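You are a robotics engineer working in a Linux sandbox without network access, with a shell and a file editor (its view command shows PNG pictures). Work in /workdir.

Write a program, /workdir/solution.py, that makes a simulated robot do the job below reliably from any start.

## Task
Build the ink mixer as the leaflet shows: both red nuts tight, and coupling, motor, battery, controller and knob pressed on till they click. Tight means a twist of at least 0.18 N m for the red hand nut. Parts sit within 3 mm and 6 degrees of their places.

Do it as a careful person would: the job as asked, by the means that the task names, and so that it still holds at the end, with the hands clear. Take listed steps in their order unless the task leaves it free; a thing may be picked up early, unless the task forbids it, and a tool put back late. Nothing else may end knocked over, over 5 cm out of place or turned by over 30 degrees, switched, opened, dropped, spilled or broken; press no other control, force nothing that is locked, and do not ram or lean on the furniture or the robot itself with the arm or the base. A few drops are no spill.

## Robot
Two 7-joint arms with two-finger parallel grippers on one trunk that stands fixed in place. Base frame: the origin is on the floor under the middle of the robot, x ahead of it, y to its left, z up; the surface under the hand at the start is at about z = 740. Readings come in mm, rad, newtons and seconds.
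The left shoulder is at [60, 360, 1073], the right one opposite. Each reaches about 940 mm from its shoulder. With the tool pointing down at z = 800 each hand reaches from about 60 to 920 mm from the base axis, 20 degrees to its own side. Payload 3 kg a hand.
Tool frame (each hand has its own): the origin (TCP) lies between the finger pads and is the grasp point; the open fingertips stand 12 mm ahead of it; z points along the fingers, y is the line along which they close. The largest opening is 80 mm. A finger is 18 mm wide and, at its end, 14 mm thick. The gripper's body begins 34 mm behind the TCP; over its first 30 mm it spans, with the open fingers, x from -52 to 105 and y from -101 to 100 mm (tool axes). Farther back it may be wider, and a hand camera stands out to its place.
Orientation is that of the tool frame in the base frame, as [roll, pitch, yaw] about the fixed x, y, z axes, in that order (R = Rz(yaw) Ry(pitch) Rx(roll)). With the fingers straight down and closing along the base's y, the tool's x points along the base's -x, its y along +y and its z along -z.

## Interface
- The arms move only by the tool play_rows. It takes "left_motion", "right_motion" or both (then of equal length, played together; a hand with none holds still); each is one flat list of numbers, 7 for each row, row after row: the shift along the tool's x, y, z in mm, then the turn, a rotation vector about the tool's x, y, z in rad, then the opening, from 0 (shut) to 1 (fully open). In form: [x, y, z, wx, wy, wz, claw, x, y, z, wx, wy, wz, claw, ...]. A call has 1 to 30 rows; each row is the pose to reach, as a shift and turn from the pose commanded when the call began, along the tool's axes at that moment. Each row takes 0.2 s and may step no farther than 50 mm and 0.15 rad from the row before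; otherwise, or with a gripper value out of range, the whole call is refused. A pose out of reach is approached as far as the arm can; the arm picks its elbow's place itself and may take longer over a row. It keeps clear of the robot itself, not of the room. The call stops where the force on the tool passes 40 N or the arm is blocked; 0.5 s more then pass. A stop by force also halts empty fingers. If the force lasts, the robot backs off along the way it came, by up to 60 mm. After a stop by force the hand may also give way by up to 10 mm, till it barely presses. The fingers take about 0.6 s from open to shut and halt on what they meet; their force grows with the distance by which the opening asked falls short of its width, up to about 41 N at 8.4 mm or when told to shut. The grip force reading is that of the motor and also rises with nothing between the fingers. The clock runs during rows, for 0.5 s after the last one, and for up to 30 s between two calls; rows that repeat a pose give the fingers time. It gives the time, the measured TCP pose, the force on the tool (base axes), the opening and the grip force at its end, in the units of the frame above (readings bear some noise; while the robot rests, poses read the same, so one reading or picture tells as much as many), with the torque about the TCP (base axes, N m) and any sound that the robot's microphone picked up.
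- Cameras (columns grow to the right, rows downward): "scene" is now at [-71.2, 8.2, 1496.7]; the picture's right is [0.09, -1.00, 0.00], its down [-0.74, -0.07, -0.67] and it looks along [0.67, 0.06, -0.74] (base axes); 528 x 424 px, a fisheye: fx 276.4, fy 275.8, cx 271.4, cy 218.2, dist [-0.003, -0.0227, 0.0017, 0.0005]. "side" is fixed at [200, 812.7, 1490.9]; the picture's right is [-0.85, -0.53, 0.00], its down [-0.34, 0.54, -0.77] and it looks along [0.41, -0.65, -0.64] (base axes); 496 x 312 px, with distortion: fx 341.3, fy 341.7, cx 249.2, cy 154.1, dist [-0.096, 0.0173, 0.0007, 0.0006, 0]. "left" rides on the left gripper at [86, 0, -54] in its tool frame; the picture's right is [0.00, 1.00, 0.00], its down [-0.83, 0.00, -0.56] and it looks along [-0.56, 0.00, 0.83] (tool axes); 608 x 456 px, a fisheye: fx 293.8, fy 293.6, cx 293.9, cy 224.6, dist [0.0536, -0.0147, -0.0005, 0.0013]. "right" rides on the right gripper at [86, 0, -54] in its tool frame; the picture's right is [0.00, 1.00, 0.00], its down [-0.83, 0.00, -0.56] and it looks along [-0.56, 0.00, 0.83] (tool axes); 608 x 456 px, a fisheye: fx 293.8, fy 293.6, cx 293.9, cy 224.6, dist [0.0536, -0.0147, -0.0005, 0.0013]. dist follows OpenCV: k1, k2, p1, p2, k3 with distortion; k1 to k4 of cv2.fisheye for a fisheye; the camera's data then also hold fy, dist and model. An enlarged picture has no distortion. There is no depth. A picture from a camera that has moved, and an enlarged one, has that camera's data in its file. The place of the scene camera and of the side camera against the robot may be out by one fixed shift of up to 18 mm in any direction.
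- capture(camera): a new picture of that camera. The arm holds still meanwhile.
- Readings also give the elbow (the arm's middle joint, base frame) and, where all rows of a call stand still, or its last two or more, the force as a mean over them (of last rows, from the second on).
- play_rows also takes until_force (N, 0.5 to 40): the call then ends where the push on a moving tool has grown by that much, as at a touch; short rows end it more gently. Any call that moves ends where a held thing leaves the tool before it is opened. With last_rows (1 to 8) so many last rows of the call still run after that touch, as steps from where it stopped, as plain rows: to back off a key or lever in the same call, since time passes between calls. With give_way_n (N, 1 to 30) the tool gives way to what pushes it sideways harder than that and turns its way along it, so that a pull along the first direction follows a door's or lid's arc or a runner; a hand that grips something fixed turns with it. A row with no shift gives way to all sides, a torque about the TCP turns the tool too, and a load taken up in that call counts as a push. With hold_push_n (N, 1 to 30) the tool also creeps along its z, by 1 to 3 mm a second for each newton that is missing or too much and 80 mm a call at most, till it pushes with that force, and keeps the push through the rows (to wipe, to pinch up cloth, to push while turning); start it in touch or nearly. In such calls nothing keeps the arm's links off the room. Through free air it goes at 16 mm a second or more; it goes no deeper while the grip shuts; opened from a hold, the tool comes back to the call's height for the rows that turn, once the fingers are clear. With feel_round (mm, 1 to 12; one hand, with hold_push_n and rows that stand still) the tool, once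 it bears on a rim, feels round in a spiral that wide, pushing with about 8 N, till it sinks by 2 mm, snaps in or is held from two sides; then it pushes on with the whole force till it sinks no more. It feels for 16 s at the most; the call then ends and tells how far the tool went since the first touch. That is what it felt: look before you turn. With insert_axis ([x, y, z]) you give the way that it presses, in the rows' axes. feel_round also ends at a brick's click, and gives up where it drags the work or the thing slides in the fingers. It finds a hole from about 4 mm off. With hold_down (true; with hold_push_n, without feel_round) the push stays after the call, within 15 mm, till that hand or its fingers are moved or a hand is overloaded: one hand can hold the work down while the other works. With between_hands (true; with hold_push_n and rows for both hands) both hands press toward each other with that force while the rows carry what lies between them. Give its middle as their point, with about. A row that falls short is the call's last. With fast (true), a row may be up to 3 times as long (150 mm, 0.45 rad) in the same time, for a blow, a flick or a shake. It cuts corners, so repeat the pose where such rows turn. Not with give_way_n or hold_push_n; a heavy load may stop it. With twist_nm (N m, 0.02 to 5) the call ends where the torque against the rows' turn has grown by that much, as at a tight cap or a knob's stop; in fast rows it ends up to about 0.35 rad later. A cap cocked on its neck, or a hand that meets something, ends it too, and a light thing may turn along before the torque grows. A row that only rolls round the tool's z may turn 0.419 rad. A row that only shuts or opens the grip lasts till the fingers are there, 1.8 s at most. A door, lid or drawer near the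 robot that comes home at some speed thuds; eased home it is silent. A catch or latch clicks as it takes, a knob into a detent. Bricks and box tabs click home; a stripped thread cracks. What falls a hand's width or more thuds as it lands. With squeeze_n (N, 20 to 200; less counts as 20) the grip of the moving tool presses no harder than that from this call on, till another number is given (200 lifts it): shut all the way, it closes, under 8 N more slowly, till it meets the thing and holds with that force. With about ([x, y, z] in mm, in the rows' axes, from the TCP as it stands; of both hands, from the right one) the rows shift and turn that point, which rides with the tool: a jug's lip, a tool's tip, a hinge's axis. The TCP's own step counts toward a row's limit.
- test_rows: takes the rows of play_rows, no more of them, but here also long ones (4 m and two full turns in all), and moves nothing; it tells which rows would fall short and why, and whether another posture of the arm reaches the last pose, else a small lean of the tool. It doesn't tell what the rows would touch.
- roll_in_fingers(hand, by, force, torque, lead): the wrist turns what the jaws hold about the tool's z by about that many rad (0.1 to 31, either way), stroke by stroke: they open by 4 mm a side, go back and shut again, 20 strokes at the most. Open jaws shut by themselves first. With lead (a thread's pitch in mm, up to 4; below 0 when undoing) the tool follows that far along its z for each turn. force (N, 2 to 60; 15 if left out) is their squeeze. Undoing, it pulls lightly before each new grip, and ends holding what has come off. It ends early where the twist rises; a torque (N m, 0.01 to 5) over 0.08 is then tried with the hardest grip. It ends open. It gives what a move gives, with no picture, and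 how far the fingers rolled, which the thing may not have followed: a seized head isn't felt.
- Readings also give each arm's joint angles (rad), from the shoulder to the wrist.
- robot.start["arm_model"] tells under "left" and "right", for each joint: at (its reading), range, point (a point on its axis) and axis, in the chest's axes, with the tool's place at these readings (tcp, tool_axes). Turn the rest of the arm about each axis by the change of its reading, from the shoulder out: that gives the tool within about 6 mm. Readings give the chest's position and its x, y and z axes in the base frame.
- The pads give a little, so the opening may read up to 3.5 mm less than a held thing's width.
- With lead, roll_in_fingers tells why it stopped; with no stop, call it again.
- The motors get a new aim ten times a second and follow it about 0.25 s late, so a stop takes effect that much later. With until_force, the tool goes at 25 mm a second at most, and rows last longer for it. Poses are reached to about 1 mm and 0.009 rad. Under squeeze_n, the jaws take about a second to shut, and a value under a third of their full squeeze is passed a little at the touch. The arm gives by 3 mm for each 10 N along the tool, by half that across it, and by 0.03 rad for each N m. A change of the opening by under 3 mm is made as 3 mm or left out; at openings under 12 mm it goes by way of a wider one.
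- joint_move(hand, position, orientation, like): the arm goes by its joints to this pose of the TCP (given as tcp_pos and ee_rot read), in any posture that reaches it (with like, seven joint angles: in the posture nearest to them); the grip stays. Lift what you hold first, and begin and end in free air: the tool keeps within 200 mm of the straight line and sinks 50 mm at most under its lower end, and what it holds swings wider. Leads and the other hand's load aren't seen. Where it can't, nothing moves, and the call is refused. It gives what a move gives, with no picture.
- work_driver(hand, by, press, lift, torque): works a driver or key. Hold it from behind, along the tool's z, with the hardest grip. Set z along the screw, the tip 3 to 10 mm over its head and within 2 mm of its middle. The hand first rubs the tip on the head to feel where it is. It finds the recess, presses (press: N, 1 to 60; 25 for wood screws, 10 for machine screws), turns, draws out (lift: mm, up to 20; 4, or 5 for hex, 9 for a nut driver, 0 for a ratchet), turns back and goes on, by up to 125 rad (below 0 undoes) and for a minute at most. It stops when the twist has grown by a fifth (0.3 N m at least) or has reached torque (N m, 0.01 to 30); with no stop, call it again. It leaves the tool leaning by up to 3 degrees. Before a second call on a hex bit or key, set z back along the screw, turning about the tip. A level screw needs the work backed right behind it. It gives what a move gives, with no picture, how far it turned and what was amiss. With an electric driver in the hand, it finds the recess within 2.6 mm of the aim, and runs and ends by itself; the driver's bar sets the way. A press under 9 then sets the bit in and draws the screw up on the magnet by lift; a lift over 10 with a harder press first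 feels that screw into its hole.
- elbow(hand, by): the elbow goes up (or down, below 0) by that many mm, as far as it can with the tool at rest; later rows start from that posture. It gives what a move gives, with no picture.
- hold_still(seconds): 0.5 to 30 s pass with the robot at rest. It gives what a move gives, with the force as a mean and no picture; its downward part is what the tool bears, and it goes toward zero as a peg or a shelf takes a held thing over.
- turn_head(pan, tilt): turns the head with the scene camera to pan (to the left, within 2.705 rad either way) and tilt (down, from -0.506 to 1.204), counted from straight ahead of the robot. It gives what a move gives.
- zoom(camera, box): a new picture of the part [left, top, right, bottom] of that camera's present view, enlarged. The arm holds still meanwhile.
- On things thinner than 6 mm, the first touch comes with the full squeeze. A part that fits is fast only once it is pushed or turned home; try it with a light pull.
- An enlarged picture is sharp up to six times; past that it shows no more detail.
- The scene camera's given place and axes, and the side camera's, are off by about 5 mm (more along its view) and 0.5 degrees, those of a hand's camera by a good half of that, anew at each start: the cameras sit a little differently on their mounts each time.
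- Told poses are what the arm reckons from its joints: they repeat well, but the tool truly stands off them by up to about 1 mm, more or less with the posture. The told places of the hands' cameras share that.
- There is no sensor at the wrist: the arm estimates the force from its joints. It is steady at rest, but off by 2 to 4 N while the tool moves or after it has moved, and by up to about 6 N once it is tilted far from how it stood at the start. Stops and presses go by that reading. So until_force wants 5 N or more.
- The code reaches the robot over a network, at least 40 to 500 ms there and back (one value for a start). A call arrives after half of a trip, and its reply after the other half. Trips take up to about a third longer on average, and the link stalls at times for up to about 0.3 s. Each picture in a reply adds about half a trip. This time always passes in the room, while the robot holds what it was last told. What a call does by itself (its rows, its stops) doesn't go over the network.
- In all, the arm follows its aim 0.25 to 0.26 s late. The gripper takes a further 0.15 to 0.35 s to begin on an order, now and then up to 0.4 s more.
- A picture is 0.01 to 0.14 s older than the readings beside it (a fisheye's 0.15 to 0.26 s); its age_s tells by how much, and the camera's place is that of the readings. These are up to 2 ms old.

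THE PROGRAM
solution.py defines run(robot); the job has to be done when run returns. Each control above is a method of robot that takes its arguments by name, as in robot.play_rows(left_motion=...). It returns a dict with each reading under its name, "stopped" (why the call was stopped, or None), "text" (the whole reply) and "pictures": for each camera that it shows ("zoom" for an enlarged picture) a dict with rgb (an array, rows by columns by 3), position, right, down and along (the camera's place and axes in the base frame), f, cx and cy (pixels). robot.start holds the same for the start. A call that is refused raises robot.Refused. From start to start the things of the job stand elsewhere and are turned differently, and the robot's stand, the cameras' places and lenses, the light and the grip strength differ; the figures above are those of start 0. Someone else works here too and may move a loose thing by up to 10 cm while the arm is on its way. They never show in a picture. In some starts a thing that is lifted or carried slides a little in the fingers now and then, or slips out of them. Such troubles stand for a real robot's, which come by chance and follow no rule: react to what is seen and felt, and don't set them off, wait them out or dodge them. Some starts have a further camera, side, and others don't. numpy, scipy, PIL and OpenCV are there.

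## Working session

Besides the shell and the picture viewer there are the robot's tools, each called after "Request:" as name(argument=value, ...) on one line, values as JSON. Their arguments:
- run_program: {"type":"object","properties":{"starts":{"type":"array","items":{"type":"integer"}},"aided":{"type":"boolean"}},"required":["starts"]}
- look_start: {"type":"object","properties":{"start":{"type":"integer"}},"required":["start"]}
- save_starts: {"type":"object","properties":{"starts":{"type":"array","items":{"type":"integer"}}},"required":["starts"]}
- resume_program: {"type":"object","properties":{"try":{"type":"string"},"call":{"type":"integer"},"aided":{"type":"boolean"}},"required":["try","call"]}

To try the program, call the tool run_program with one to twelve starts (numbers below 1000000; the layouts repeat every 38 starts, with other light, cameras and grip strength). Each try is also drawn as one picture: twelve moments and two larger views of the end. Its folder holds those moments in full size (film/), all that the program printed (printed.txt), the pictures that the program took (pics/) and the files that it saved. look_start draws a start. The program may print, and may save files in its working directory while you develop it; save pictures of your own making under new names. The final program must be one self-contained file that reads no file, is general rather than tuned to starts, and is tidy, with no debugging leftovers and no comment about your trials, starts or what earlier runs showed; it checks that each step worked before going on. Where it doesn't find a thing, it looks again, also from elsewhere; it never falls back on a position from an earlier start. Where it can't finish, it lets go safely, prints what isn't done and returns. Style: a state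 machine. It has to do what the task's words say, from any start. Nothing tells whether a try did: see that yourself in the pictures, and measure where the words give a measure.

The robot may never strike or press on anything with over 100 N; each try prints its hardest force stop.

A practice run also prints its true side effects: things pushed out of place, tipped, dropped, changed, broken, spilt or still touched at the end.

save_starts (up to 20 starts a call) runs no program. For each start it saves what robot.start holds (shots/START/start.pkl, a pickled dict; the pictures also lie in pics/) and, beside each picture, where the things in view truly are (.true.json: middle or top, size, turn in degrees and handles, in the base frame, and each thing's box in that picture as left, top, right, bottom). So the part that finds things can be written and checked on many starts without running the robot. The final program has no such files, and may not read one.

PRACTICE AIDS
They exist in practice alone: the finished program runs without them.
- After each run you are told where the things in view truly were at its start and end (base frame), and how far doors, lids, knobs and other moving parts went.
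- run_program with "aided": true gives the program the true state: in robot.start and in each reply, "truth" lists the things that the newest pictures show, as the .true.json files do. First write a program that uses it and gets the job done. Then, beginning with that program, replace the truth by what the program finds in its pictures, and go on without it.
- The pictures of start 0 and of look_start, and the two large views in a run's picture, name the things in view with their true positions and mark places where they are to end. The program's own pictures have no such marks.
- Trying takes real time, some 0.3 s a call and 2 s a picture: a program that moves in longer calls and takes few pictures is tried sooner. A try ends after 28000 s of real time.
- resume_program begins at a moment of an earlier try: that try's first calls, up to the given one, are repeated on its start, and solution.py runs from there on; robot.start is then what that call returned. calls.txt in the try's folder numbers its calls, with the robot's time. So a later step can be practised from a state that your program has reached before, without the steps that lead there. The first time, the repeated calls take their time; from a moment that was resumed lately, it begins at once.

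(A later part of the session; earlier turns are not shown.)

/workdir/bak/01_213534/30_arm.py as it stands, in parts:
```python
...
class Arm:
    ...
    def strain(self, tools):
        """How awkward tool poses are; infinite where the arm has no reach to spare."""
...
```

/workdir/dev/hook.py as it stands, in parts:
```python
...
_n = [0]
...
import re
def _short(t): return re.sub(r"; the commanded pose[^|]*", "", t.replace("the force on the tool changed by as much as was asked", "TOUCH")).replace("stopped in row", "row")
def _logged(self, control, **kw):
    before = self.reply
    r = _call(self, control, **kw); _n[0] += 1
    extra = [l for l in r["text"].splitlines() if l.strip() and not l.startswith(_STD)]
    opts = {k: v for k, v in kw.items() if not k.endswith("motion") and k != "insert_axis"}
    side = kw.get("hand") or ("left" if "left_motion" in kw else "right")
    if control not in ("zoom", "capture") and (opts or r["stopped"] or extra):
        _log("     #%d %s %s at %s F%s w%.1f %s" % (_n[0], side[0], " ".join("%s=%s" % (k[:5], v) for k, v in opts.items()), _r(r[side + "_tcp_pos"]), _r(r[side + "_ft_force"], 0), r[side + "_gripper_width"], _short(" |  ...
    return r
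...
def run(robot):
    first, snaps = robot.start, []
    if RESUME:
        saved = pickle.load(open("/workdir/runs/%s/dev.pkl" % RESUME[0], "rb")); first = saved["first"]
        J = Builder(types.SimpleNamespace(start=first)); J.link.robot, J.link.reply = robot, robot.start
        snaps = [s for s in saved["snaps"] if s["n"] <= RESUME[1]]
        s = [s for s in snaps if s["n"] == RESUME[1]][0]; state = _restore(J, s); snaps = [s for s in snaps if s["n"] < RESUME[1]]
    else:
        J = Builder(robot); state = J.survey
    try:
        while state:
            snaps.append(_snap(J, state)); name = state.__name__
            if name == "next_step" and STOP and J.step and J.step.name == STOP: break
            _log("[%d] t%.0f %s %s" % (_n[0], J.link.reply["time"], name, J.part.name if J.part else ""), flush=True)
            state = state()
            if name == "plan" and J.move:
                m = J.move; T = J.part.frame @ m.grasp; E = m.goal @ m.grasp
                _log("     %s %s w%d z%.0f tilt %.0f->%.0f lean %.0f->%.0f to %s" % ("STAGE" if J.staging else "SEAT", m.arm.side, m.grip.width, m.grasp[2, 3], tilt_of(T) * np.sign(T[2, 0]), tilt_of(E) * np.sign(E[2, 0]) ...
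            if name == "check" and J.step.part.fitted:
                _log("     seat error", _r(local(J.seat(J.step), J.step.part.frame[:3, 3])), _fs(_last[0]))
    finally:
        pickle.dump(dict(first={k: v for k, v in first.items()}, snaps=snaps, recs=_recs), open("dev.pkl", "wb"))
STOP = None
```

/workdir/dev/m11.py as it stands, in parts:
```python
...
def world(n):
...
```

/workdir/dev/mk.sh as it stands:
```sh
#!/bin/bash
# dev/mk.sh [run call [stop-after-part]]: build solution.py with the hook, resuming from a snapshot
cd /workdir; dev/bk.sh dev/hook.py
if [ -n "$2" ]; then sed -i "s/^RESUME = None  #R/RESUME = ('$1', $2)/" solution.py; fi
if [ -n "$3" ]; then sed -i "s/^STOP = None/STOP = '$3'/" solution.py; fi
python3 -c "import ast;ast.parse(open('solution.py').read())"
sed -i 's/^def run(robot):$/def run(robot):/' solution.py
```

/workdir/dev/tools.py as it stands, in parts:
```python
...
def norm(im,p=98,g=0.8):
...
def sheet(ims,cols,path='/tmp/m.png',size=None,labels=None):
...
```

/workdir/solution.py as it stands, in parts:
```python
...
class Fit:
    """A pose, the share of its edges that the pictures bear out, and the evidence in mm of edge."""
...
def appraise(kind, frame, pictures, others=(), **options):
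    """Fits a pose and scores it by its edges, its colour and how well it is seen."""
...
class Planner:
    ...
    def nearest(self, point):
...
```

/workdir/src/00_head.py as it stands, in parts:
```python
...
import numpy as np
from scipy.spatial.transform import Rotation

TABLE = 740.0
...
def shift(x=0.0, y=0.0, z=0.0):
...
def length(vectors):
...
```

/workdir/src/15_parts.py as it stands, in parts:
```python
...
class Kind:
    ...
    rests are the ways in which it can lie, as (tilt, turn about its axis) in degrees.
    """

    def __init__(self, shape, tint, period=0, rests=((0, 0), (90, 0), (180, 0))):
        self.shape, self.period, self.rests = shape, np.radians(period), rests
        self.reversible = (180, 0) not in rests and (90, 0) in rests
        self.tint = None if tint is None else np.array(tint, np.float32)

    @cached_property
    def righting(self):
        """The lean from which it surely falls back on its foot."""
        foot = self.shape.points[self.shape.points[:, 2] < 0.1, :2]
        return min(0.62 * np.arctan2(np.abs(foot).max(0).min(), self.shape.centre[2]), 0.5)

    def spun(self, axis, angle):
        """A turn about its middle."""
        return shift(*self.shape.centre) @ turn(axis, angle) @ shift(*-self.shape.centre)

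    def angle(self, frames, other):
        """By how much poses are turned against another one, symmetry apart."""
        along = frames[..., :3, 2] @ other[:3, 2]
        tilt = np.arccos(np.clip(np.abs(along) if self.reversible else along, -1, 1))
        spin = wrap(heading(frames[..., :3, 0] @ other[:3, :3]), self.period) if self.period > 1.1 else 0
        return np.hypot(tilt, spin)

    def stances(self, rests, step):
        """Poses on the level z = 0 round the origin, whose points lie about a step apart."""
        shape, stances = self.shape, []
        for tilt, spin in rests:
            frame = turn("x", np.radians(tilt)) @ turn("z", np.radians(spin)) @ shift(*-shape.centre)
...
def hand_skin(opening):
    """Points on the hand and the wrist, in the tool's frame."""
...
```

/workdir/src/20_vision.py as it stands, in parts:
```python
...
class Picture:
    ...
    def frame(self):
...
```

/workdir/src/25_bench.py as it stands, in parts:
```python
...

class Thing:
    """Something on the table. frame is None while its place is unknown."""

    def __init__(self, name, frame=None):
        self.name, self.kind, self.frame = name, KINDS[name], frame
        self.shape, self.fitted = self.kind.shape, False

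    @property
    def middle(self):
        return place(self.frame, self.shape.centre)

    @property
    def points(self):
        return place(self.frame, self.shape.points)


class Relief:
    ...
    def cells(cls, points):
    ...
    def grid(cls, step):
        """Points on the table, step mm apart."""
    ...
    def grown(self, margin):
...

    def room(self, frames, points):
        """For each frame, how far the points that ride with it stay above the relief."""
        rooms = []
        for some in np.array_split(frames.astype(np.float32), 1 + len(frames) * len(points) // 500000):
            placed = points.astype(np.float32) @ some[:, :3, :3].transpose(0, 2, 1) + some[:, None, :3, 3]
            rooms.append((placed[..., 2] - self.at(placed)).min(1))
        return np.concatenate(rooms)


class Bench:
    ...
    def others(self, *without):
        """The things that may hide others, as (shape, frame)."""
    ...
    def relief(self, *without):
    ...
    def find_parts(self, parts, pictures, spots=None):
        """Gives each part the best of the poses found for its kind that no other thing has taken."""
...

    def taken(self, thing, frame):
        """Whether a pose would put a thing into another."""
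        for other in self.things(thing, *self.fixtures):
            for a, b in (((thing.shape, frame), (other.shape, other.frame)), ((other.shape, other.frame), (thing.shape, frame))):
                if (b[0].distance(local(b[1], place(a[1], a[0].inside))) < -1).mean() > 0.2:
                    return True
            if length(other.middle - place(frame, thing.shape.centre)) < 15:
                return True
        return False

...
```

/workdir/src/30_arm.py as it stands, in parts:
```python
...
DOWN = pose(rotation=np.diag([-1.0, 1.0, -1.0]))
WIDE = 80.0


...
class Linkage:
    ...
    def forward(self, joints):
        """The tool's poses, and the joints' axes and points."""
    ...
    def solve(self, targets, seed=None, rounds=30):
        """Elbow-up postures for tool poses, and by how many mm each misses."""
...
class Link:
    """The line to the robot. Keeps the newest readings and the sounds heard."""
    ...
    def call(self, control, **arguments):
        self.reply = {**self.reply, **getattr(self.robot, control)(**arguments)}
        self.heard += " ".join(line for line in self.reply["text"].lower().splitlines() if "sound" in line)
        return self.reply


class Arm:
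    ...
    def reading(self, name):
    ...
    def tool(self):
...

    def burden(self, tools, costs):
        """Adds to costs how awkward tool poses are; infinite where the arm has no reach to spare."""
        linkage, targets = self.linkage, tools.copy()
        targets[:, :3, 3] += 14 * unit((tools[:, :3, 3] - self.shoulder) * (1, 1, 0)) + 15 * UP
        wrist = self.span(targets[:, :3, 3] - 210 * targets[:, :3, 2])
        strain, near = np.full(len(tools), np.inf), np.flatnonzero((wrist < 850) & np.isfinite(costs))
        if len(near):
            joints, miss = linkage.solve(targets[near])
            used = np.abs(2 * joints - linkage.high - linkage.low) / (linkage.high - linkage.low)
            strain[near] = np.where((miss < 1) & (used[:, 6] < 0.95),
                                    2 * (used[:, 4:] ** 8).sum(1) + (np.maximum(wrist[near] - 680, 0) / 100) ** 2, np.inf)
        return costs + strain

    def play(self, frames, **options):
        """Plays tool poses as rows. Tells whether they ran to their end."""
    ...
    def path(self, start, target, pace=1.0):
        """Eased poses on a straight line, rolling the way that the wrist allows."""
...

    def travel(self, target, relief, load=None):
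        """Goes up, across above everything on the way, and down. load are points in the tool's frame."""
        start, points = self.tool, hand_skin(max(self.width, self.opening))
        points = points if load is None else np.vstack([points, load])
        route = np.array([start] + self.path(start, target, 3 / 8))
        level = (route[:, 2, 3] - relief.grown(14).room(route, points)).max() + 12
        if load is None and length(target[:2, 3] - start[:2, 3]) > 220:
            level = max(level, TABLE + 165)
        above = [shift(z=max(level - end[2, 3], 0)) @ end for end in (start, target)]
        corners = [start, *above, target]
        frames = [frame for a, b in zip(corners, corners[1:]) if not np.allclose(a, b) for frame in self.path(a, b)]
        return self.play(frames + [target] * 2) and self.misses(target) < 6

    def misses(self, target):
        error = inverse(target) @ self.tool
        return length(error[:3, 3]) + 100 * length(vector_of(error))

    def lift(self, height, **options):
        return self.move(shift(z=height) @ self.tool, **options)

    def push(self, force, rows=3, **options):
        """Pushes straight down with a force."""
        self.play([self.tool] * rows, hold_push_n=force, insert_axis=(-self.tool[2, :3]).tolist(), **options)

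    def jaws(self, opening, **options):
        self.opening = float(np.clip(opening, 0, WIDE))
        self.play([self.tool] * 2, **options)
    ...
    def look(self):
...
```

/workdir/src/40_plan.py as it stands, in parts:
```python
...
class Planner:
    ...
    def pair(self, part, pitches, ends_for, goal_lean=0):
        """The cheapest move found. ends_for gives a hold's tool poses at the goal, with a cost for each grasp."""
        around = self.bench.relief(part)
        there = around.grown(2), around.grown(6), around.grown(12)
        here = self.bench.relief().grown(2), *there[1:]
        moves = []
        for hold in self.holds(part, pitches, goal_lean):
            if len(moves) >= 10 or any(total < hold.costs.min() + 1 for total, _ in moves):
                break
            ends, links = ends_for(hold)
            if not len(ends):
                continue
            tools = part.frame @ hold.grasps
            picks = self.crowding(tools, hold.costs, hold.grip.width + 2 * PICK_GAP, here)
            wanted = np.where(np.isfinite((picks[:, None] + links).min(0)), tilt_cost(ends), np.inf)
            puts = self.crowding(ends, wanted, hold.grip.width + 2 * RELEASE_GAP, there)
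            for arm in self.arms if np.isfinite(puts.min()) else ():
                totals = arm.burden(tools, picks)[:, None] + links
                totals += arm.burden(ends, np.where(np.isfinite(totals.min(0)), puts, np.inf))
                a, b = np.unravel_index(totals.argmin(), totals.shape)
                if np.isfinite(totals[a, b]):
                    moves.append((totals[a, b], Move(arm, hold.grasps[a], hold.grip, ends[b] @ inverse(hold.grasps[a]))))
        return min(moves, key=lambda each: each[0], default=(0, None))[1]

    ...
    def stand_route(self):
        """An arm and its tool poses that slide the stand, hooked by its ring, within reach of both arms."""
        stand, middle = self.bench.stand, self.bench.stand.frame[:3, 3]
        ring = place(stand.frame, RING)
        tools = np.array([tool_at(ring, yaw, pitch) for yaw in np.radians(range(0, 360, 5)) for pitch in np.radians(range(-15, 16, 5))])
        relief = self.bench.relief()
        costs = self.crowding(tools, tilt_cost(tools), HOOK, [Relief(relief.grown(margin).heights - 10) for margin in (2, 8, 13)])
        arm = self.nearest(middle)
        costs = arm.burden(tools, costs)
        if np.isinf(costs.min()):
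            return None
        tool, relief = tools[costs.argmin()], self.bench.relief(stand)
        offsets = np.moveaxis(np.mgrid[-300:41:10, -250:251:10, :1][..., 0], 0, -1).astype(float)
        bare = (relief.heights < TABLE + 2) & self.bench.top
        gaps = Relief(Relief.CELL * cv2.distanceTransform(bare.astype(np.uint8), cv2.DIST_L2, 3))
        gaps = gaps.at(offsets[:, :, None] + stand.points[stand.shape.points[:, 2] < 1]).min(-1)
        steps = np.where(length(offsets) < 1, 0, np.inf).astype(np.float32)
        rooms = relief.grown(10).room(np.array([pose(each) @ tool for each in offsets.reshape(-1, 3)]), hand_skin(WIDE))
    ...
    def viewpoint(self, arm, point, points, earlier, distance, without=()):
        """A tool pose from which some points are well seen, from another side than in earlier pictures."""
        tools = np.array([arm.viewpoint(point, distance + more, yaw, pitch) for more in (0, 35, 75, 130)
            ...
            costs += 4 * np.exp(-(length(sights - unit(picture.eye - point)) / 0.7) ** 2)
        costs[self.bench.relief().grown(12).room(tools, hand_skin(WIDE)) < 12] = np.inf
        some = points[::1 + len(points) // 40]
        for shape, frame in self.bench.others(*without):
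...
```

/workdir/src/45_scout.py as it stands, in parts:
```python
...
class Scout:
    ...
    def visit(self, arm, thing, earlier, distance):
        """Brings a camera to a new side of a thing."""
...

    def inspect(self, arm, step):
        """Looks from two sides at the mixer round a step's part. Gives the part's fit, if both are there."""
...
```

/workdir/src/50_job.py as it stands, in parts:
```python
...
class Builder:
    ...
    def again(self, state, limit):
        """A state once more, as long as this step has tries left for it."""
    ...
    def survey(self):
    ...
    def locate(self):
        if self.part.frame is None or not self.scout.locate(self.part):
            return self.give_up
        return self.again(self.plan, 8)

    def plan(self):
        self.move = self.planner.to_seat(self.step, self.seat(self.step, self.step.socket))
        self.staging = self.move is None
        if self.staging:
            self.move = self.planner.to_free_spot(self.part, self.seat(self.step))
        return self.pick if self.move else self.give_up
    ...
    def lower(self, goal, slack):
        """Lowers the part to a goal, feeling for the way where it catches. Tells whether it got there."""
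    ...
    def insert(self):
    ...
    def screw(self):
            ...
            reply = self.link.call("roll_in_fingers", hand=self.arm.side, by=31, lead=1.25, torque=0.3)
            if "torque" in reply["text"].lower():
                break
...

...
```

```bash
cd /workdir && cat runs/015_start0/log.txt | grep -v "until=10\|squee"
```

```text
[169] t416 next_step bridge
[169] t416 locate bush
     recognise [172, 174] [750.1, 425.8, 747.8] L0.0 sh0.80 ev116 sc0.49 rival [741.2, 420.7, 758.2] L77.1 sh0.40 ev-1 sc0.23
[174] t434 plan bush
     SEAT left w28 z23 tilt -0->0 lean 0->0 to [574.0, 103.0]
[174] t434 pick bush
[180] t446 carry bush
     measure_hold [182] True sh0.80 d[-0.4, -0.2, 0.4] rot[0.0, 8.0, 0.0]
     track_mixer [182] True sh0.80 d[-0.5, 1.5, 0.3] rot[4.0, -2.0, 4.0]
[182] t451 insert bush
     #184 l until=7 at [572.8, 102.5, 882.0] F[2.0, -1.0, 1.0] w26.3 
     #185 l until=7 at [574.1, 103.7, 870.3] F[1.0, -1.0, 3.0] w26.3 row 2 (left hand): TOUCH
[185] t456 release bush
[187] t459 check bush
     track_mixer [189, 191] True sh0.73 d[0.5, -0.5, -0.5] rot[-2.0, 1.0, -1.0]
     seat error [0.6, 0.4, -0.7] [573.5, 103.3, 844.0] L1.6 sh0.84 ev100 sc0.59
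[191] t467 next_step bush
[191] t467 locate nut
     recognise [194, 196] [590.8, -244.1, 750.0] L0.0 sh0.65 ev64 sc0.47 rival [590.7, -244.3, 774.0] L178.8 sh0.44 ev12 sc0.32
[196] t484 plan nut
     SEAT right w26 z18 tilt -0->0 lean 0->0 to [636.0, 122.0]
[196] t484 pick nut
[202] t498 carry nut
     measure_hold [204] True sh0.78 d[0.1, 0.0, 0.7] rot[-0.0, 6.0, 0.0]
     track_mixer [204] True sh0.82 d[0.1, -0.5, 0.1] rot[-6.0, 8.0, -0.0]
[204] t503 insert nut
     #206 r until=7 at [636.9, 122.0, 881.9] F[1.0, -1.0, 2.0] w27.6 row 2 (right hand): TOUCH
     #207 r hold_=10 feel_=4 at [636.9, 120.0, 878.6] F[-1.0, -1.0, 3.0] w27.6 the right tool went since the first touch: [-0.5, -2.5, -3.6] | row 3 (right hand): it sank and bears again, or is held from two sides
     #208 r until=7 at [636.8, 120.0, 878.6] F[-0.0, -1.0, 2.0] w27.6 row 1 (right hand): TOUCH
[208] t514 screw nut
     #209 r hand=right by=31 lead=1.25 torqu=0.3 at [637.4, 121.2, 876.5] F[0.0, -1.0, 2.0] w43.7 fingers rolled: 18.326 | strokes: 7
     #210 r hand=right by=31 lead=1.25 torqu=0.3 at [637.6, 120.5, 874.1] F[0.0, -0.0, 3.0] w43.9 fingers rolled: 15.533 | strokes: 6
     #211 r hand=right by=31 lead=1.25 torqu=0.3 at [637.5, 121.2, 873.9] F[0.0, 0.0, 2.0] w43.2 fingers rolled: 7.4 | strokes: 8 | stopped: the twist at the wrist rose to the torque asked for
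[211] t710 release nut
[213] t713 check nut
     track_mixer [215, 217] True sh0.62 d[-0.6, -1.7, 2.1] rot[-4.0, 6.0, 0.0]
     seat error [-0.2, -0.2, 0.0] [637.4, 121.2, 854.1] L3.4 sh0.72 ev79 sc0.54
[217] t721 next_step nut
[217] t721 locate nut
     recognise [219, 221] [563.7, -79.9, 749.7] L0.0 sh0.64 ev61 sc0.47 rival [563.5, -80.3, 773.6] L177.8 sh0.46 ev19 sc0.34
[221] t732 plan nut
     SEAT right w26 z18 tilt -0->0 lean 0->0 to [493.0, 79.0]
[221] t732 pick nut
[227] t747 carry nut
     measure_hold [229] True sh0.81 d[0.4, 0.1, 0.8] rot[-0.0, 7.0, 0.0]
     track_mixer [229] True sh0.75 d[0.6, 1.6, -2.6] rot[4.0, -8.0, -1.0]
[229] t750 insert nut
     #231 r until=7 at [493.4, 81.0, 883.5] F[0.0, 0.0, 2.0] w27.6 row 2 (right hand): TOUCH
     #232 r hold_=10 feel_=4 at [492.8, 78.9, 880.3] F[-0.0, 0.0, 3.0] w27.6 the right tool went since the first touch: [-0.8, -2.5, -3.5] | row 3 (right hand): it sank and bears again, or is held from two sides
     #233 r until=7 at [492.8, 78.9, 880.3] F[0.0, 0.0, 3.0] w27.6 row 1 (right hand): TOUCH
[233] t763 screw nut
     #234 r hand=right by=31 lead=1.25 torqu=0.3 at [493.3, 79.4, 877.8] F[0.0, -1.0, 2.0] w42.9 fingers rolled: 18.5 | strokes: 7
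     #235 r hand=right by=31 lead=1.25 torqu=0.3 at [493.2, 79.4, 875.8] F[0.0, -0.0, 2.0] w42.9 fingers rolled: 15.708 | strokes: 6
     #236 r hand=right by=31 lead=1.25 torqu=0.3 at [492.7, 78.9, 875.8] F[-0.0, -2.0, 2.0] w43.7 fingers rolled: 4.555 | strokes: 4 | stopped: the twist at the wrist rose to the torque asked for
[236] t928 release nut
[238] t930 check nut
     track_mixer [240, 242] True sh0.63 d[-0.2, -0.7, 0.8] rot[4.0, 5.0, -4.0]
     seat error [-0.0, -0.6, 0.0] [492.9, 80.0, 853.3] L2.5 sh0.64 ev63 sc0.48
[242] t942 next_step nut
[242] t942 locate coupling
     recognise [245, 247] [577.5, 415.3, 747.9] L0.0 sh0.77 ev110 sc0.56 rival [567.8, 418.8, 762.2] L92.2 sh0.38 ev-4 sc0.27
[247] t959 plan coupling
     SEAT left w24 z15 tilt 0->0 lean 0->0 to [575.0, 102.0]
[247] t959 pick coupling
[253] t972 carry coupling
     measure_hold [255] True sh0.91 d[-0.0, -0.2, -0.0] rot[-1.0, 20.0, -0.0]
     track_mixer [255] True sh0.74 d[-0.8, 0.8, -0.3] rot[-1.0, -6.0, 2.0]
[255] t977 insert coupling
     #257 l until=7 at [573.2, 102.4, 883.1] F[2.0, -0.0, 1.0] w22.6 row 2 (left hand): TOUCH
[257] t981 press coupling
     #258 l hold_=30 at [574.7, 102.4, 875.3] F[-2.0, 2.0, 28.0] w22.6 heard: snap
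[258] t984 release coupling
[260] t987 check coupling
     track_mixer [262, 264] True sh0.70 d[0.2, -0.2, -0.3] rot[0.0, 0.0, 2.0]
     seat error [-0.7, 0.4, -0.0] [574.4, 103.3, 862.3] L0.9 sh0.79 ev118 sc0.58
[264] t997 next_step coupling
[264] t997 locate motor
     recognise [266, 268] [626.8, 267.4, 744.7] L3.5 sh0.21 ev-261 sc0.11 rival [596.9, 250.7, 764.8] L78.7 sh0.17 ev-286 sc0.10
[268] t1010 give_up motor
```

```bash
cd /workdir && python3 - <<'E'
p='/workdir/src/45_scout.py'; s=open(p).read()
s=s.replace('''    def inspect(self, arm, step):''','''    def look_round(self, thing):
        """Wide pictures of the place round where a thing was."""
        arm, pictures = self.planner.nearest(thing.middle), []
        for _ in range(4):
            if self.visit(arm, thing, pictures, 240):
                pictures.append(arm.look())
        return pictures

    def inspect(self, arm, step):''')
open(p,'w').write(s)
p='/workdir/src/25_bench.py'; s=open(p).read()
s=s.replace('''    def taken(self, thing, frame):''','''    def review(self, lost, pictures):
        """Looks for a lost part, and for all other loose ones that aren't where they were."""
        moved = [lost]
        for part in self.parts:
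            if part is not lost and not part.fitted:
                seen = Fit(None) if part.frame is None else appraise(part.kind, part.frame, pictures, self.others(part, lost))
                if part.frame is None or seen.views > 1.5 and seen.share < 0.35:
                    moved.append(part)
        self.find_parts(moved, pictures)

    def taken(self, thing, frame):''')
open(p,'w').write(s)
p='/workdir/src/50_job.py'; s=open(p).read()
s=s.replace('''        if self.part.frame is None or not self.scout.locate(self.part):
            return self.give_up
        return self.again(self.plan, 8)
''','''        if self.part.frame is None or not self.scout.locate(self.part):
            return self.again(self.search, 4)
        return self.again(self.plan, 8)

    def search(self):
        part = self.part
        self.bench.review(part, self.scout.survey() if part.frame is None else self.scout.look_round(part))
        return self.locate
''')
s=s.replace('''if "torque" in reply["text"].lower():''','''if reply["stopped"]:''')
open(p,'w').write(s)
p='/workdir/src/30_arm.py'; s=open(p).read()
s=s.replace('if "sound" in line)','if line.startswith("heard"))')
open(p,'w').write(s)
E
dev/mk.sh 015_start0 264
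```

```text
(no output)
```

Request:
resume_program(try="015_start0", call=264)

```text
start 0: the program ran to its end; ended at 1418 s after 121 calls; force stops 0; side effects: none; picture: runs/016_start0/film.png
truly, at the start (base frame, mm): mixer stand middle [709.0, 102.0, 801.0], turned -167.0 degrees; mixing beaker middle [799.0, 522.0, 783.0], turned 94.0 degrees; stirring paddle middle [684.0, 415.0, 806.0], turned -123.0 degrees; splash lid middle [867.0, 407.0, 756.0], turned 59.0 degrees; spacer tube middle [625.0, 567.0, 792.0], turned -34.0 degrees; spacer tube middle [676.0, 553.0, 792.0], turned -61.0 degrees; mixer bridge middle [805.0, -150.0, 756.0], turned -90.0 degrees; shaft bush middle [750.0, 426.0, 756.0], turned 81.0 degrees; red hand nut middle [564.0, -79.0, 757.0], turned 150.0 degrees; red hand nut middle [591.0, -243.0, 757.0], turned 105.0 degrees; drive coupling middle [578.0, 416.0, 757.0], turned 74.0 degrees; mixer motor middle [614.0, 288.0, 772.0], turned 84.0 degrees; battery pack middle [680.0, -69.0, 763.0], turned -170.0 degrees; speed controller middle [665.0, -123.0, 763.0], turned -176.0 degrees; speed knob middle [468.0, -173.0, 749.0], turned 24.0 degrees; mixer parts board middle [730.0, -175.0, 744.0], turned -90.0 degrees
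truly, at the end (base frame, mm): mixer stand middle [565.0, 101.0, 801.0], turned -164.0 degrees; mixing beaker middle [574.0, 104.0, 789.0], turned 95.0 degrees; splash lid middle [574.0, 104.0, 826.0], turned 45.0 degrees; spacer tube middle [493.0, 80.0, 798.0], turned -33.0 degrees; spacer tube middle [637.0, 122.0, 798.0], turned -60.0 degrees; mixer bridge middle [565.0, 101.0, 850.0], turned -164.0 degrees; shaft bush middle [575.0, 103.0, 852.0], turned 61.0 degrees; red hand nut middle [493.0, 80.0, 861.0], turned 121.0 degrees; red hand nut middle [637.0, 122.0, 861.0], turned 57.0 degrees; drive coupling middle [575.0, 103.0, 872.0], turned 76.0 degrees; mixer motor middle [574.0, 104.0, 894.0], turned -117.0 degrees; battery pack middle [680.0, -69.0, 763.0], turned -170.0 degrees; speed controller middle [665.0, -123.0, 763.0], turned -176.0 degrees; speed knob middle [468.0, -173.0, 749.0], turned 24.0 degrees; mixer parts board middle [730.0, -175.0, 744.0], turned -90.0 degrees; leaflet middle [1005.0, 120.0, 873.0], turned -90.0 degrees
Not done: battery, controller, knob
```

```bash
cd /workdir && cat runs/016_start0/log.txt | grep -v "until=10\|squee" | head -70
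```

```text
[264] t998 next_step coupling
[264] t998 locate motor
     recognise [266, 268] [617.1, 309.6, 773.6] L92.8 sh0.21 ev-241 sc0.09 rival [593.0, 261.7, 775.1] L89.5 sh0.17 ev-273 sc0.10
[268] t1010 search motor
[277] t1039 locate motor
     recognise [279, 281] [676.3, 244.0, 771.8] L89.4 sh0.73 ev437 sc0.53 rival [677.6, 306.0, 773.0] L90.7 sh0.41 ev9 sc0.29
[281] t1051 plan motor
     STAGE left w48 z58 tilt 35->-48 lean 89->6 to [600.0, 334.0]
[281] t1051 pick motor
[287] t1064 set_down motor
     measure_hold [290] True sh0.77 d[-1.0, -0.4, -0.4] rot[2.0, 14.0, -3.0]
     #291 l until=8 at [600.3, 328.9, 812.1] F[-1.0, 0.0, -1.0] w47.6 
     #292 l until=5 at [600.3, 328.9, 808.4] F[0.0, -2.0, 1.0] w47.6 row 6 (left hand): TOUCH
[294] t1079 locate motor
     recognise [296, 298] [600.2, 333.6, 748.5] L0.1 sh0.75 ev513 sc0.48 rival [600.4, 332.5, 831.1] L178.3 sh0.32 ev-119 sc0.20
[298] t1089 plan motor
     SEAT left w48 z53 tilt 0->0 lean 0->0 to [574.0, 104.0]
[298] t1089 pick motor
[304] t1103 carry motor
     measure_hold [306] True sh0.71 d[0.9, -0.4, -0.1] rot[-1.0, -18.0, 0.0]
     track_mixer [306] True sh0.64 d[-0.0, 0.7, 0.6] rot[2.0, -0.0, 2.0]
[306] t1107 insert motor
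     #308 l until=7 at [574.5, 102.7, 907.3] F[-0.0, 0.0, 2.0] w46.5 row 2 (left hand): TOUCH
[308] t1112 press motor
     #309 l hold_=30 at [574.4, 103.5, 905.6] F[-5.0, 6.0, 28.0] w46.5 heard: snap
[309] t1115 release motor
[311] t1118 check motor
     track_mixer [313, 315] True sh0.71 d[0.2, -0.3, -0.3] rot[-2.0, 1.0, -1.0]
     seat error [-0.0, 0.0, 0.0] [573.9, 103.8, 852.6] L0.0 sh0.72 ev449 sc0.52
[315] t1127 next_step motor
[315] t1127 locate battery
     recognise [319, 321] [683.5, -89.5, 763.7] L89.8 sh0.71 ev198 sc0.53 rival [677.0, -54.0, 763.7] L90.0 sh0.53 ev78 sc0.40
[321] t1148 plan battery
     STAGE left w50 z16 tilt -30->45 lean 90->15 to [615.0, -267.0]
[321] t1148 pick battery
     #324 l  at [682.4, -72.9, 836.4] F[1.0, -2.0, 1.0] w67.6 the left wrist leant on something, up to 23 N | heard: pop | stops so far: 1 | row 25 (left hand): the arm was blocked (hand on something outside)
[324] t1163 locate battery
     #325 l  at [420.7, 479.9, 1081.0] F[1.0, -1.0, 1.0] w67.6 heard: snap | stops so far: 1
     #326 r  at [688.6, -69.7, 842.1] F[1.0, -1.0, 2.0] w80.1 stops so far: 1
     #328 r  at [672.3, -67.2, 841.6] F[1.0, -0.0, 0.0] w80.1 stops so far: 1
     recognise [327, 329] [683.5, -89.1, 763.6] L89.2 sh0.68 ev177 sc0.51 rival [676.8, -53.8, 763.8] L89.5 sh0.52 ev71 sc0.39
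[329] t1181 plan battery
     STAGE left w50 z16 tilt -29->45 lean 89->15 to [615.0, -267.0]
[329] t1181 pick battery
     #330 r  at [420.3, -479.0, 1080.4] F[1.0, 1.0, 2.0] w80.1 stops so far: 1
     #331 r  at [420.6, -480.9, 1080.2] F[1.0, 1.0, 2.0] w80.1 stops so far: 1
     #332 l  at [682.4, -73.4, 834.9] F[-0.0, -1.0, 1.0] w67.6 the left wrist leant on something, up to 28 N | stops so far: 2 | row 26 (left hand): the arm was blocked (hand on something outside)
[332] t1196 locate battery
     #333 l  at [421.6, 480.5, 1082.0] F[-0.0, -3.0, 1.0] w67.6 the left wrist leant on something, up to 10 N | stops so far: 2
     #334 r  at [688.5, -70.0, 841.3] F[0.0, 0.0, 2.0] w80.1 stops so far: 2
     #336 r  at [671.8, -66.5, 841.2] F[-0.0, 0.0, 1.0] w80.1 stops so far: 2
     recognise [335, 337] [684.0, -89.2, 764.5] L89.7 sh0.75 ev220 sc0.56 rival [677.0, -52.0, 769.2] L97.4 sh0.51 ev69 sc0.38
[337] t1215 plan battery
     STAGE left w50 z26 tilt -24->58 lean 90->8 to [618.0, -269.0]
[337] t1215 pick battery
     #338 r  at [422.7, -481.2, 1080.4] F[-1.0, -0.0, 1.0] w80.1 stops so far: 2
     #339 r  at [419.9, -479.9, 1080.2] F[-1.0, 0.0, 1.0] w80.1 stops so far: 2
     #340 l  at [680.7, -64.6, 819.4] F[1.0, -0.0, 1.0] w67.6 the left forearm leant on something, up to 15 N | stops so far: 3 | row 26 (left hand): the arm was blocked (forearm on something outside)
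[340] t1230 locate battery
     #341 l  at [420.6, 480.3, 1080.9] F[1.0, 0.0, 0.0] w67.6 the left forearm leant on something, up to 6 N | stops so far: 3
     #342 r  at [688.9, -69.9, 842.4] F[0.0, -0.0, 2.0] w80.1 stops so far: 3
     #344 r  at [672.7, -66.1, 842.0] F[0.0, -1.0, 0.0] w80.1 stops so far: 3
     recognise [343, 345] [683.8, -89.1, 764.7] L89.9 sh0.70 ev187 sc0.52 rival [676.8, -51.8, 768.7] L96.7 sh0.50 ev61 sc0.37
[345] t1248 plan battery
     STAGE left w50 z21 tilt -24->51 lean 90->15 to [615.0, -267.0]
[345] t1248 pick battery
     #346 r  at [420.3, -479.8, 1080.5] F[-0.0, -0.0, 1.0] w80.1 stops so far: 3
     #347 r  at [420.2, -480.8, 1079.6] F[-1.0, -0.0, 1.0] w80.1 stops so far: 3
     #348 l  at [680.8, -68.4, 821.3] F[1.0, -1.0, 1.0] w67.6 the left forearm leant on something, up to 17 N | stops so far: 4 | row 26 (left hand): the arm was blocked (forearm on something outside)
[348] t1264 locate battery
```

```bash
cd /workdir && python3 - <<'E'
import sys; sys.path.insert(0,'dev')
from m11 import *
B,arms,steps=world(14)
a=arms[0]; L=a.linkage
np.set_printoptions(precision=2,suppress=True)
j=np.array([a.reading('joint angles')]); T,ax,pt=L.forward(j)
print(T[0]); print(np.c_[ax[0],pt[0]]); print(a.reading('elbow'))
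E
ls runs/016_start0/film; python3 -c "
import sys; sys.path.insert(0,'/workdir/dev')
from tools import *
ims=[np.array(Image.open(f).convert('RGB')) for f in ['/workdir/start0/pics/000_side.png','/workdir/start0/pics/000_scene.png']]
sheet([norm(i) for i in ims],2,size=750)"
```

```text
[[  -1.     -0.     -0.    504.36]
 [  -0.      1.     -0.    152.08]
 [   0.     -0.     -1.   1130.49]
 [   0.      0.      0.      1.  ]]
[[   0.      0.     -1.     59.66  360.02 1073.  ]
 [   0.31    0.95    0.     59.66  360.02 1073.  ]
 [   0.2    -0.07   -0.98   -3.15  380.74 1382.02]
 [   0.41    0.91    0.02   70.15  347.04 1399.19]
 [  -0.85    0.38    0.36  423.9   187.95 1337.41]
 [   0.4     0.91   -0.    423.9   187.95 1337.41]
 [   0.      0.      1.    504.38  152.22 1230.49]]
[  69.9  347.  1398.8]
00_416s.png
01_467s.png
02_492s.png
03_642s.png
04_750s.png
05_828s.png
06_942s.png
07_997s.png
08_1107s.png
09_1236s.png
10_1303s.png
11_1418s.png
```

View /workdir/runs/016_start0/film.png

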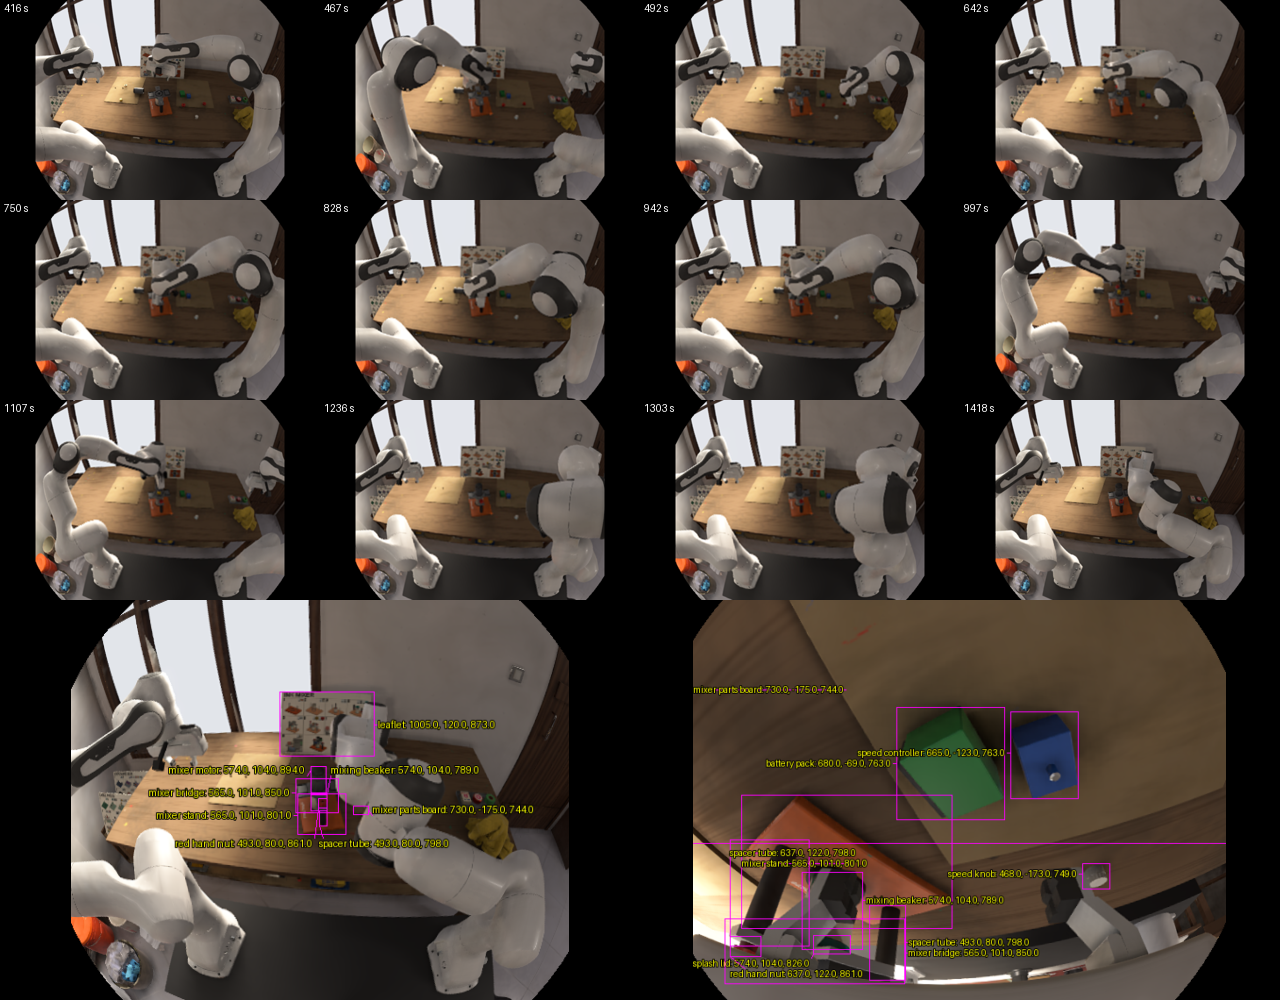

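```bash
cd /workdir && python3 - <<'E'
p='/workdir/src/30_arm.py'; s=open(p).read()
s=s.replace('''    @property
    def roll_sign(self):''','''    def balls(self, joints):
        """The centres of balls, BALL mm in radius, that fill the wrist and the forearm."""
        _, axes, points = self.forward(joints)
        wrist, across = points[:, 5], axes[:, 5]
        return np.stack([wrist + along * (points[:, 3] - wrist) + aside * across
                         for along, width in ((0, 65), (0.25, 65), (0.5, 45), (0.75, 45), (1, 60)) for aside in (-width, width)], 1)

    @property
    def roll_sign(self):''')
s=s.replace("WIDE = 80.0\n","WIDE = 80.0\n")
s=s.replace('''    def burden(self, tools, costs):
        """Adds to costs how awkward tool poses are; infinite where the arm has no reach to spare."""''','''    def burden(self, tools, costs, relief):
        """Adds to costs how awkward tool poses are; infinite where the arm has no reach or room to spare."""''')
s=s.replace('''            strain[near] = np.where((miss < 1) & (used[:, 6] < 0.95),
                                    2 * (used[:, 4:] ** 8).sum(1) + (np.maximum(wrist[near] - 680, 0) / 100) ** 2, np.inf)
''','''            room = relief.ball_room(linkage.balls(joints)) - 15
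            strain[near] = np.where((miss < 1) & (used[:, 6] < 0.93) & (room > 5),
                                    2 * (used[:, 4:] ** 8).sum(1) + (np.maximum(wrist[near] - 680, 0) / 100) ** 2
                                    + np.maximum(60 - room, 0) / 20, np.inf)
''')
a=s.index('    def travel(self'); b=s.index('    def misses(self')
s=s[:a]+'''    def travel(self, target, relief, load=None):
        """Goes up, across above everything on the way, and down. load are points in the tool's frame."""
        start, points = self.tool, hand_skin(max(self.width, self.opening))
        points = points if load is None else np.vstack([points, load])
        route = np.array([start] + self.path(start, target, 3 / 8))
        room = np.minimum(relief.grown(14).room(route, points),
                          relief.ball_room(self.linkage.balls(self.linkage.solve(route)[0])) - 20)
        level = (route[:, 2, 3] - room).max() + 12
        if load is None and length(target[:2, 3] - start[:2, 3]) > 220:
            level = max(level, TABLE + 165)
        up, over = (shift(z=max(level - end[2, 3], 0)) @ end for end in (start, target))
        rest = [target] * 2
        if not self.play(self.path(start, up) + self.path(up, over) + rest * (level <= target[2, 3])):
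            return False
        if self.raise_elbow() or level > target[2, 3]:
            return self.play(self.path(self.tool, target) + rest) and self.misses(target) < 6
        return self.misses(target) < 6

    def raise_elbow(self):
        """Lifts an elbow that has wandered down. Tells whether it had."""
        sag = self.linkage.forward(self.linkage.solve(self.tool[None])[0])[2][0, 3, 2] - self.reading("elbow")[2]
        if sag > 25:
            self.link.call("elbow", hand=self.side, by=float(sag))
        return sag > 25

'''+s[b:]
open(p,'w').write(s)
p='/workdir/src/25_bench.py'; s=open(p).read()
s=s.replace('''    def room(self, frames, points):''','''    @cached_property
    def under_ball(self):
        """How high the centre of a ball on the relief is, on a coarser grid."""
        x, y = np.mgrid[-8:9, -8:9] * 4 * self.CELL
        squares = BALL ** 2 - x ** 2 - y ** 2
        coarse = cv2.dilate(self.heights, np.ones((9, 9), np.uint8))[2::4, 2::4]
        return grey_dilation(coarse, footprint=squares > 0, structure=np.sqrt(np.abs(squares)))

    def ball_room(self, centres):
        """For each set of balls, how far it stays above the relief."""
        x, y = self.cells(centres)
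        return (centres[..., 2] - self.under_ball[x // 4, y // 4]).min(-1)

    def room(self, frames, points):''')
s=s.replace('''class Thing:''','''BALL = 65.0


class Thing:''')
open(p,'w').write(s)
p='/workdir/src/00_head.py'; s=open(p).read()
s=s.replace("from scipy.spatial","from scipy.ndimage import grey_dilation\nfrom scipy.spatial")
open(p,'w').write(s)
p='/workdir/src/40_plan.py'; s=open(p).read()
s=s.replace("arm.burden(tools, picks)","arm.burden(tools, picks, here[0])").replace("puts, np.inf))","puts, np.inf), there[0])")
s=s.replace("        costs = arm.burden(tools, costs)\n        if np.isinf","        costs = arm.burden(tools, costs, relief)\n        if np.isinf")
s=s.replace("        costs[self.bench.relief().grown(12).room(tools, hand_skin(WIDE)) < 12] = np.inf\n","        relief = self.bench.relief()\n        costs[relief.grown(12).room(tools, hand_skin(WIDE)) < 12] = np.inf\n")
s=s.replace("        costs = arm.burden(tools, costs)\n        return tools","        costs = arm.burden(tools, costs, relief)\n        return tools")
open(p,'w').write(s)
p='/workdir/dev/hook.py'; s=open(p).read()
s=s.replace("    return r\nLink.call = _logged","""    if control not in ("zoom", "capture"): _post.append((_n[0], control, side, r[side + "_joint angles"], r[side + "_elbow"], r[side + "_tcp_pos"], r[side + "_ee_rot"]))
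    return r
_post = []
Link.call = _logged""")
s=s.replace("recs=_recs)","recs=_recs, post=_post)")
s=s.replace('''extra = [l for l in r["text"].splitlines() if l.strip() and not l.startswith(_STD)]''','''extra = [l for l in r["text"].splitlines() if l.strip() and not l.startswith(_STD + ("stops so far",))]''')
open(p,'w').write(s)
E
grep -n "path(self, start" -A 16 src/30_arm.py | tail -5; dev/mk.sh 016_start0 315
```

```text
148-        return [pose(start[:3, 3] + s * way, rotation_of(s * tilt) @ start[:3, :3]) @ turn("z", s * roll)
149-                for s in np.cumsum(speeds) / speeds.sum()]
150-
151-    def move(self, target, pace=1.0, rest=0, **options):
152-        return self.play(self.path(self.tool, target, pace) + [target] * rest, **options)
```

Request:
resume_program(try="016_start0", call=315)

```text
start 0: the program crashed; ended at 1128 s after 0 calls; force stops 0; side effects: none; picture: runs/017_start0/film.png
truly, at the start (base frame, mm): mixer stand middle [709.0, 102.0, 801.0], turned -167.0 degrees; mixing beaker middle [799.0, 522.0, 783.0], turned 94.0 degrees; stirring paddle middle [684.0, 415.0, 806.0], turned -123.0 degrees; splash lid middle [867.0, 407.0, 756.0], turned 59.0 degrees; spacer tube middle [625.0, 567.0, 792.0], turned -34.0 degrees; spacer tube middle [676.0, 553.0, 792.0], turned -61.0 degrees; mixer bridge middle [805.0, -150.0, 756.0], turned -90.0 degrees; shaft bush middle [750.0, 426.0, 756.0], turned 81.0 degrees; red hand nut middle [564.0, -79.0, 757.0], turned 150.0 degrees; red hand nut middle [591.0, -243.0, 757.0], turned 105.0 degrees; drive coupling middle [578.0, 416.0, 757.0], turned 74.0 degrees; mixer motor middle [614.0, 288.0, 772.0], turned 84.0 degrees; battery pack middle [680.0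, -69.0, 763.0], turned -170.0 degrees; speed controller middle [665.0, -123.0, 763.0], turned -176.0 degrees; speed knob middle [468.0, -173.0, 749.0], turned 24.0 degrees; mixer parts board middle [730.0, -175.0, 744.0], turned -90.0 degrees
truly, at the end (base frame, mm): mixer stand middle [565.0, 101.0, 801.0], turned -164.0 degrees; mixing beaker middle [574.0, 103.0, 789.0], turned 95.0 degrees; splash lid middle [574.0, 104.0, 826.0], turned 45.0 degrees; spacer tube middle [493.0, 80.0, 798.0], turned -33.0 degrees; spacer tube middle [637.0, 122.0, 798.0], turned -60.0 degrees; mixer bridge middle [565.0, 101.0, 850.0], turned -164.0 degrees; shaft bush middle [575.0, 103.0, 852.0], turned 61.0 degrees; red hand nut middle [493.0, 80.0, 861.0], turned 121.0 degrees; red hand nut middle [637.0, 122.0, 861.0], turned 57.0 degrees; drive coupling middle [575.0, 103.0, 872.0], turned 76.0 degrees; mixer motor middle [574.0, 104.0, 894.0], turned -117.0 degrees; battery pack middle [680.0, -69.0, 763.0], turned -170.0 degrees; speed controller middle [665.0, -123.0, 763.0], turned -176.0 degrees; speed knob middle [468.0, -173.0, 749.0], turned 24.0 degrees; yellow t-shirt middle [475.0, -583.0, 772.0], its own corners (two of the hem, then the upper outer ends) [[470.0, -504.0, 741.0], [479.0, -576.0, 741.0], [376.0, -632.0, 741.0], [551.0, -528.0, 741.0]], the middle of its top edge [452.0, -667.0, 745.0], 21% lying open; mixer parts board middle [730.0, -175.0, 744.0], turned -90.0 degrees
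Traceback (most recent call last):
  File "solution.py", line 1862, in run
    state = state()
  File "solution.py", line 1627, in locate
    if self.part.frame is None or not self.scout.locate(self.part):
                                      ~~~~~~~~~~~~~~~~~^^^^^^^^^^^
  File "solution.py", line 1526, in locate
    if self.visit(arm, part, pictures, 110 + part.shape.radius):
       ~~~~~~~~~~^^^^^^^^^^^^^^^^^^^^^^^^^^^^^^^^^^^^^^^^^^^^^^
  File "solution.py", line 1517, in visit
    self.call_up(arm)
    ~~~~~~~~~~~~^^^^^
  File "solution.py", line 1503, in call_up
    self.park(other)
    ~~~~~~~~~^^^^^^^
  File "solution.py", line 1497, in park
    arm.travel(home, self.bench.relief())
    ~~~~~~~~~~^^^^^^^^^^^^^^^^^^^^^^^^^^^
  File "solution.py", line 1211, in travel
    if not self.play(self.path(start, up) + self.path(up, over) + rest * (level <= target[2, 3])):
                                                                  ~~~~~^~~~~~~~~~~~~~~~~~~~~~~~~
TypeError: can't multiply sequence by non-int of type 'numpy.bool'
```

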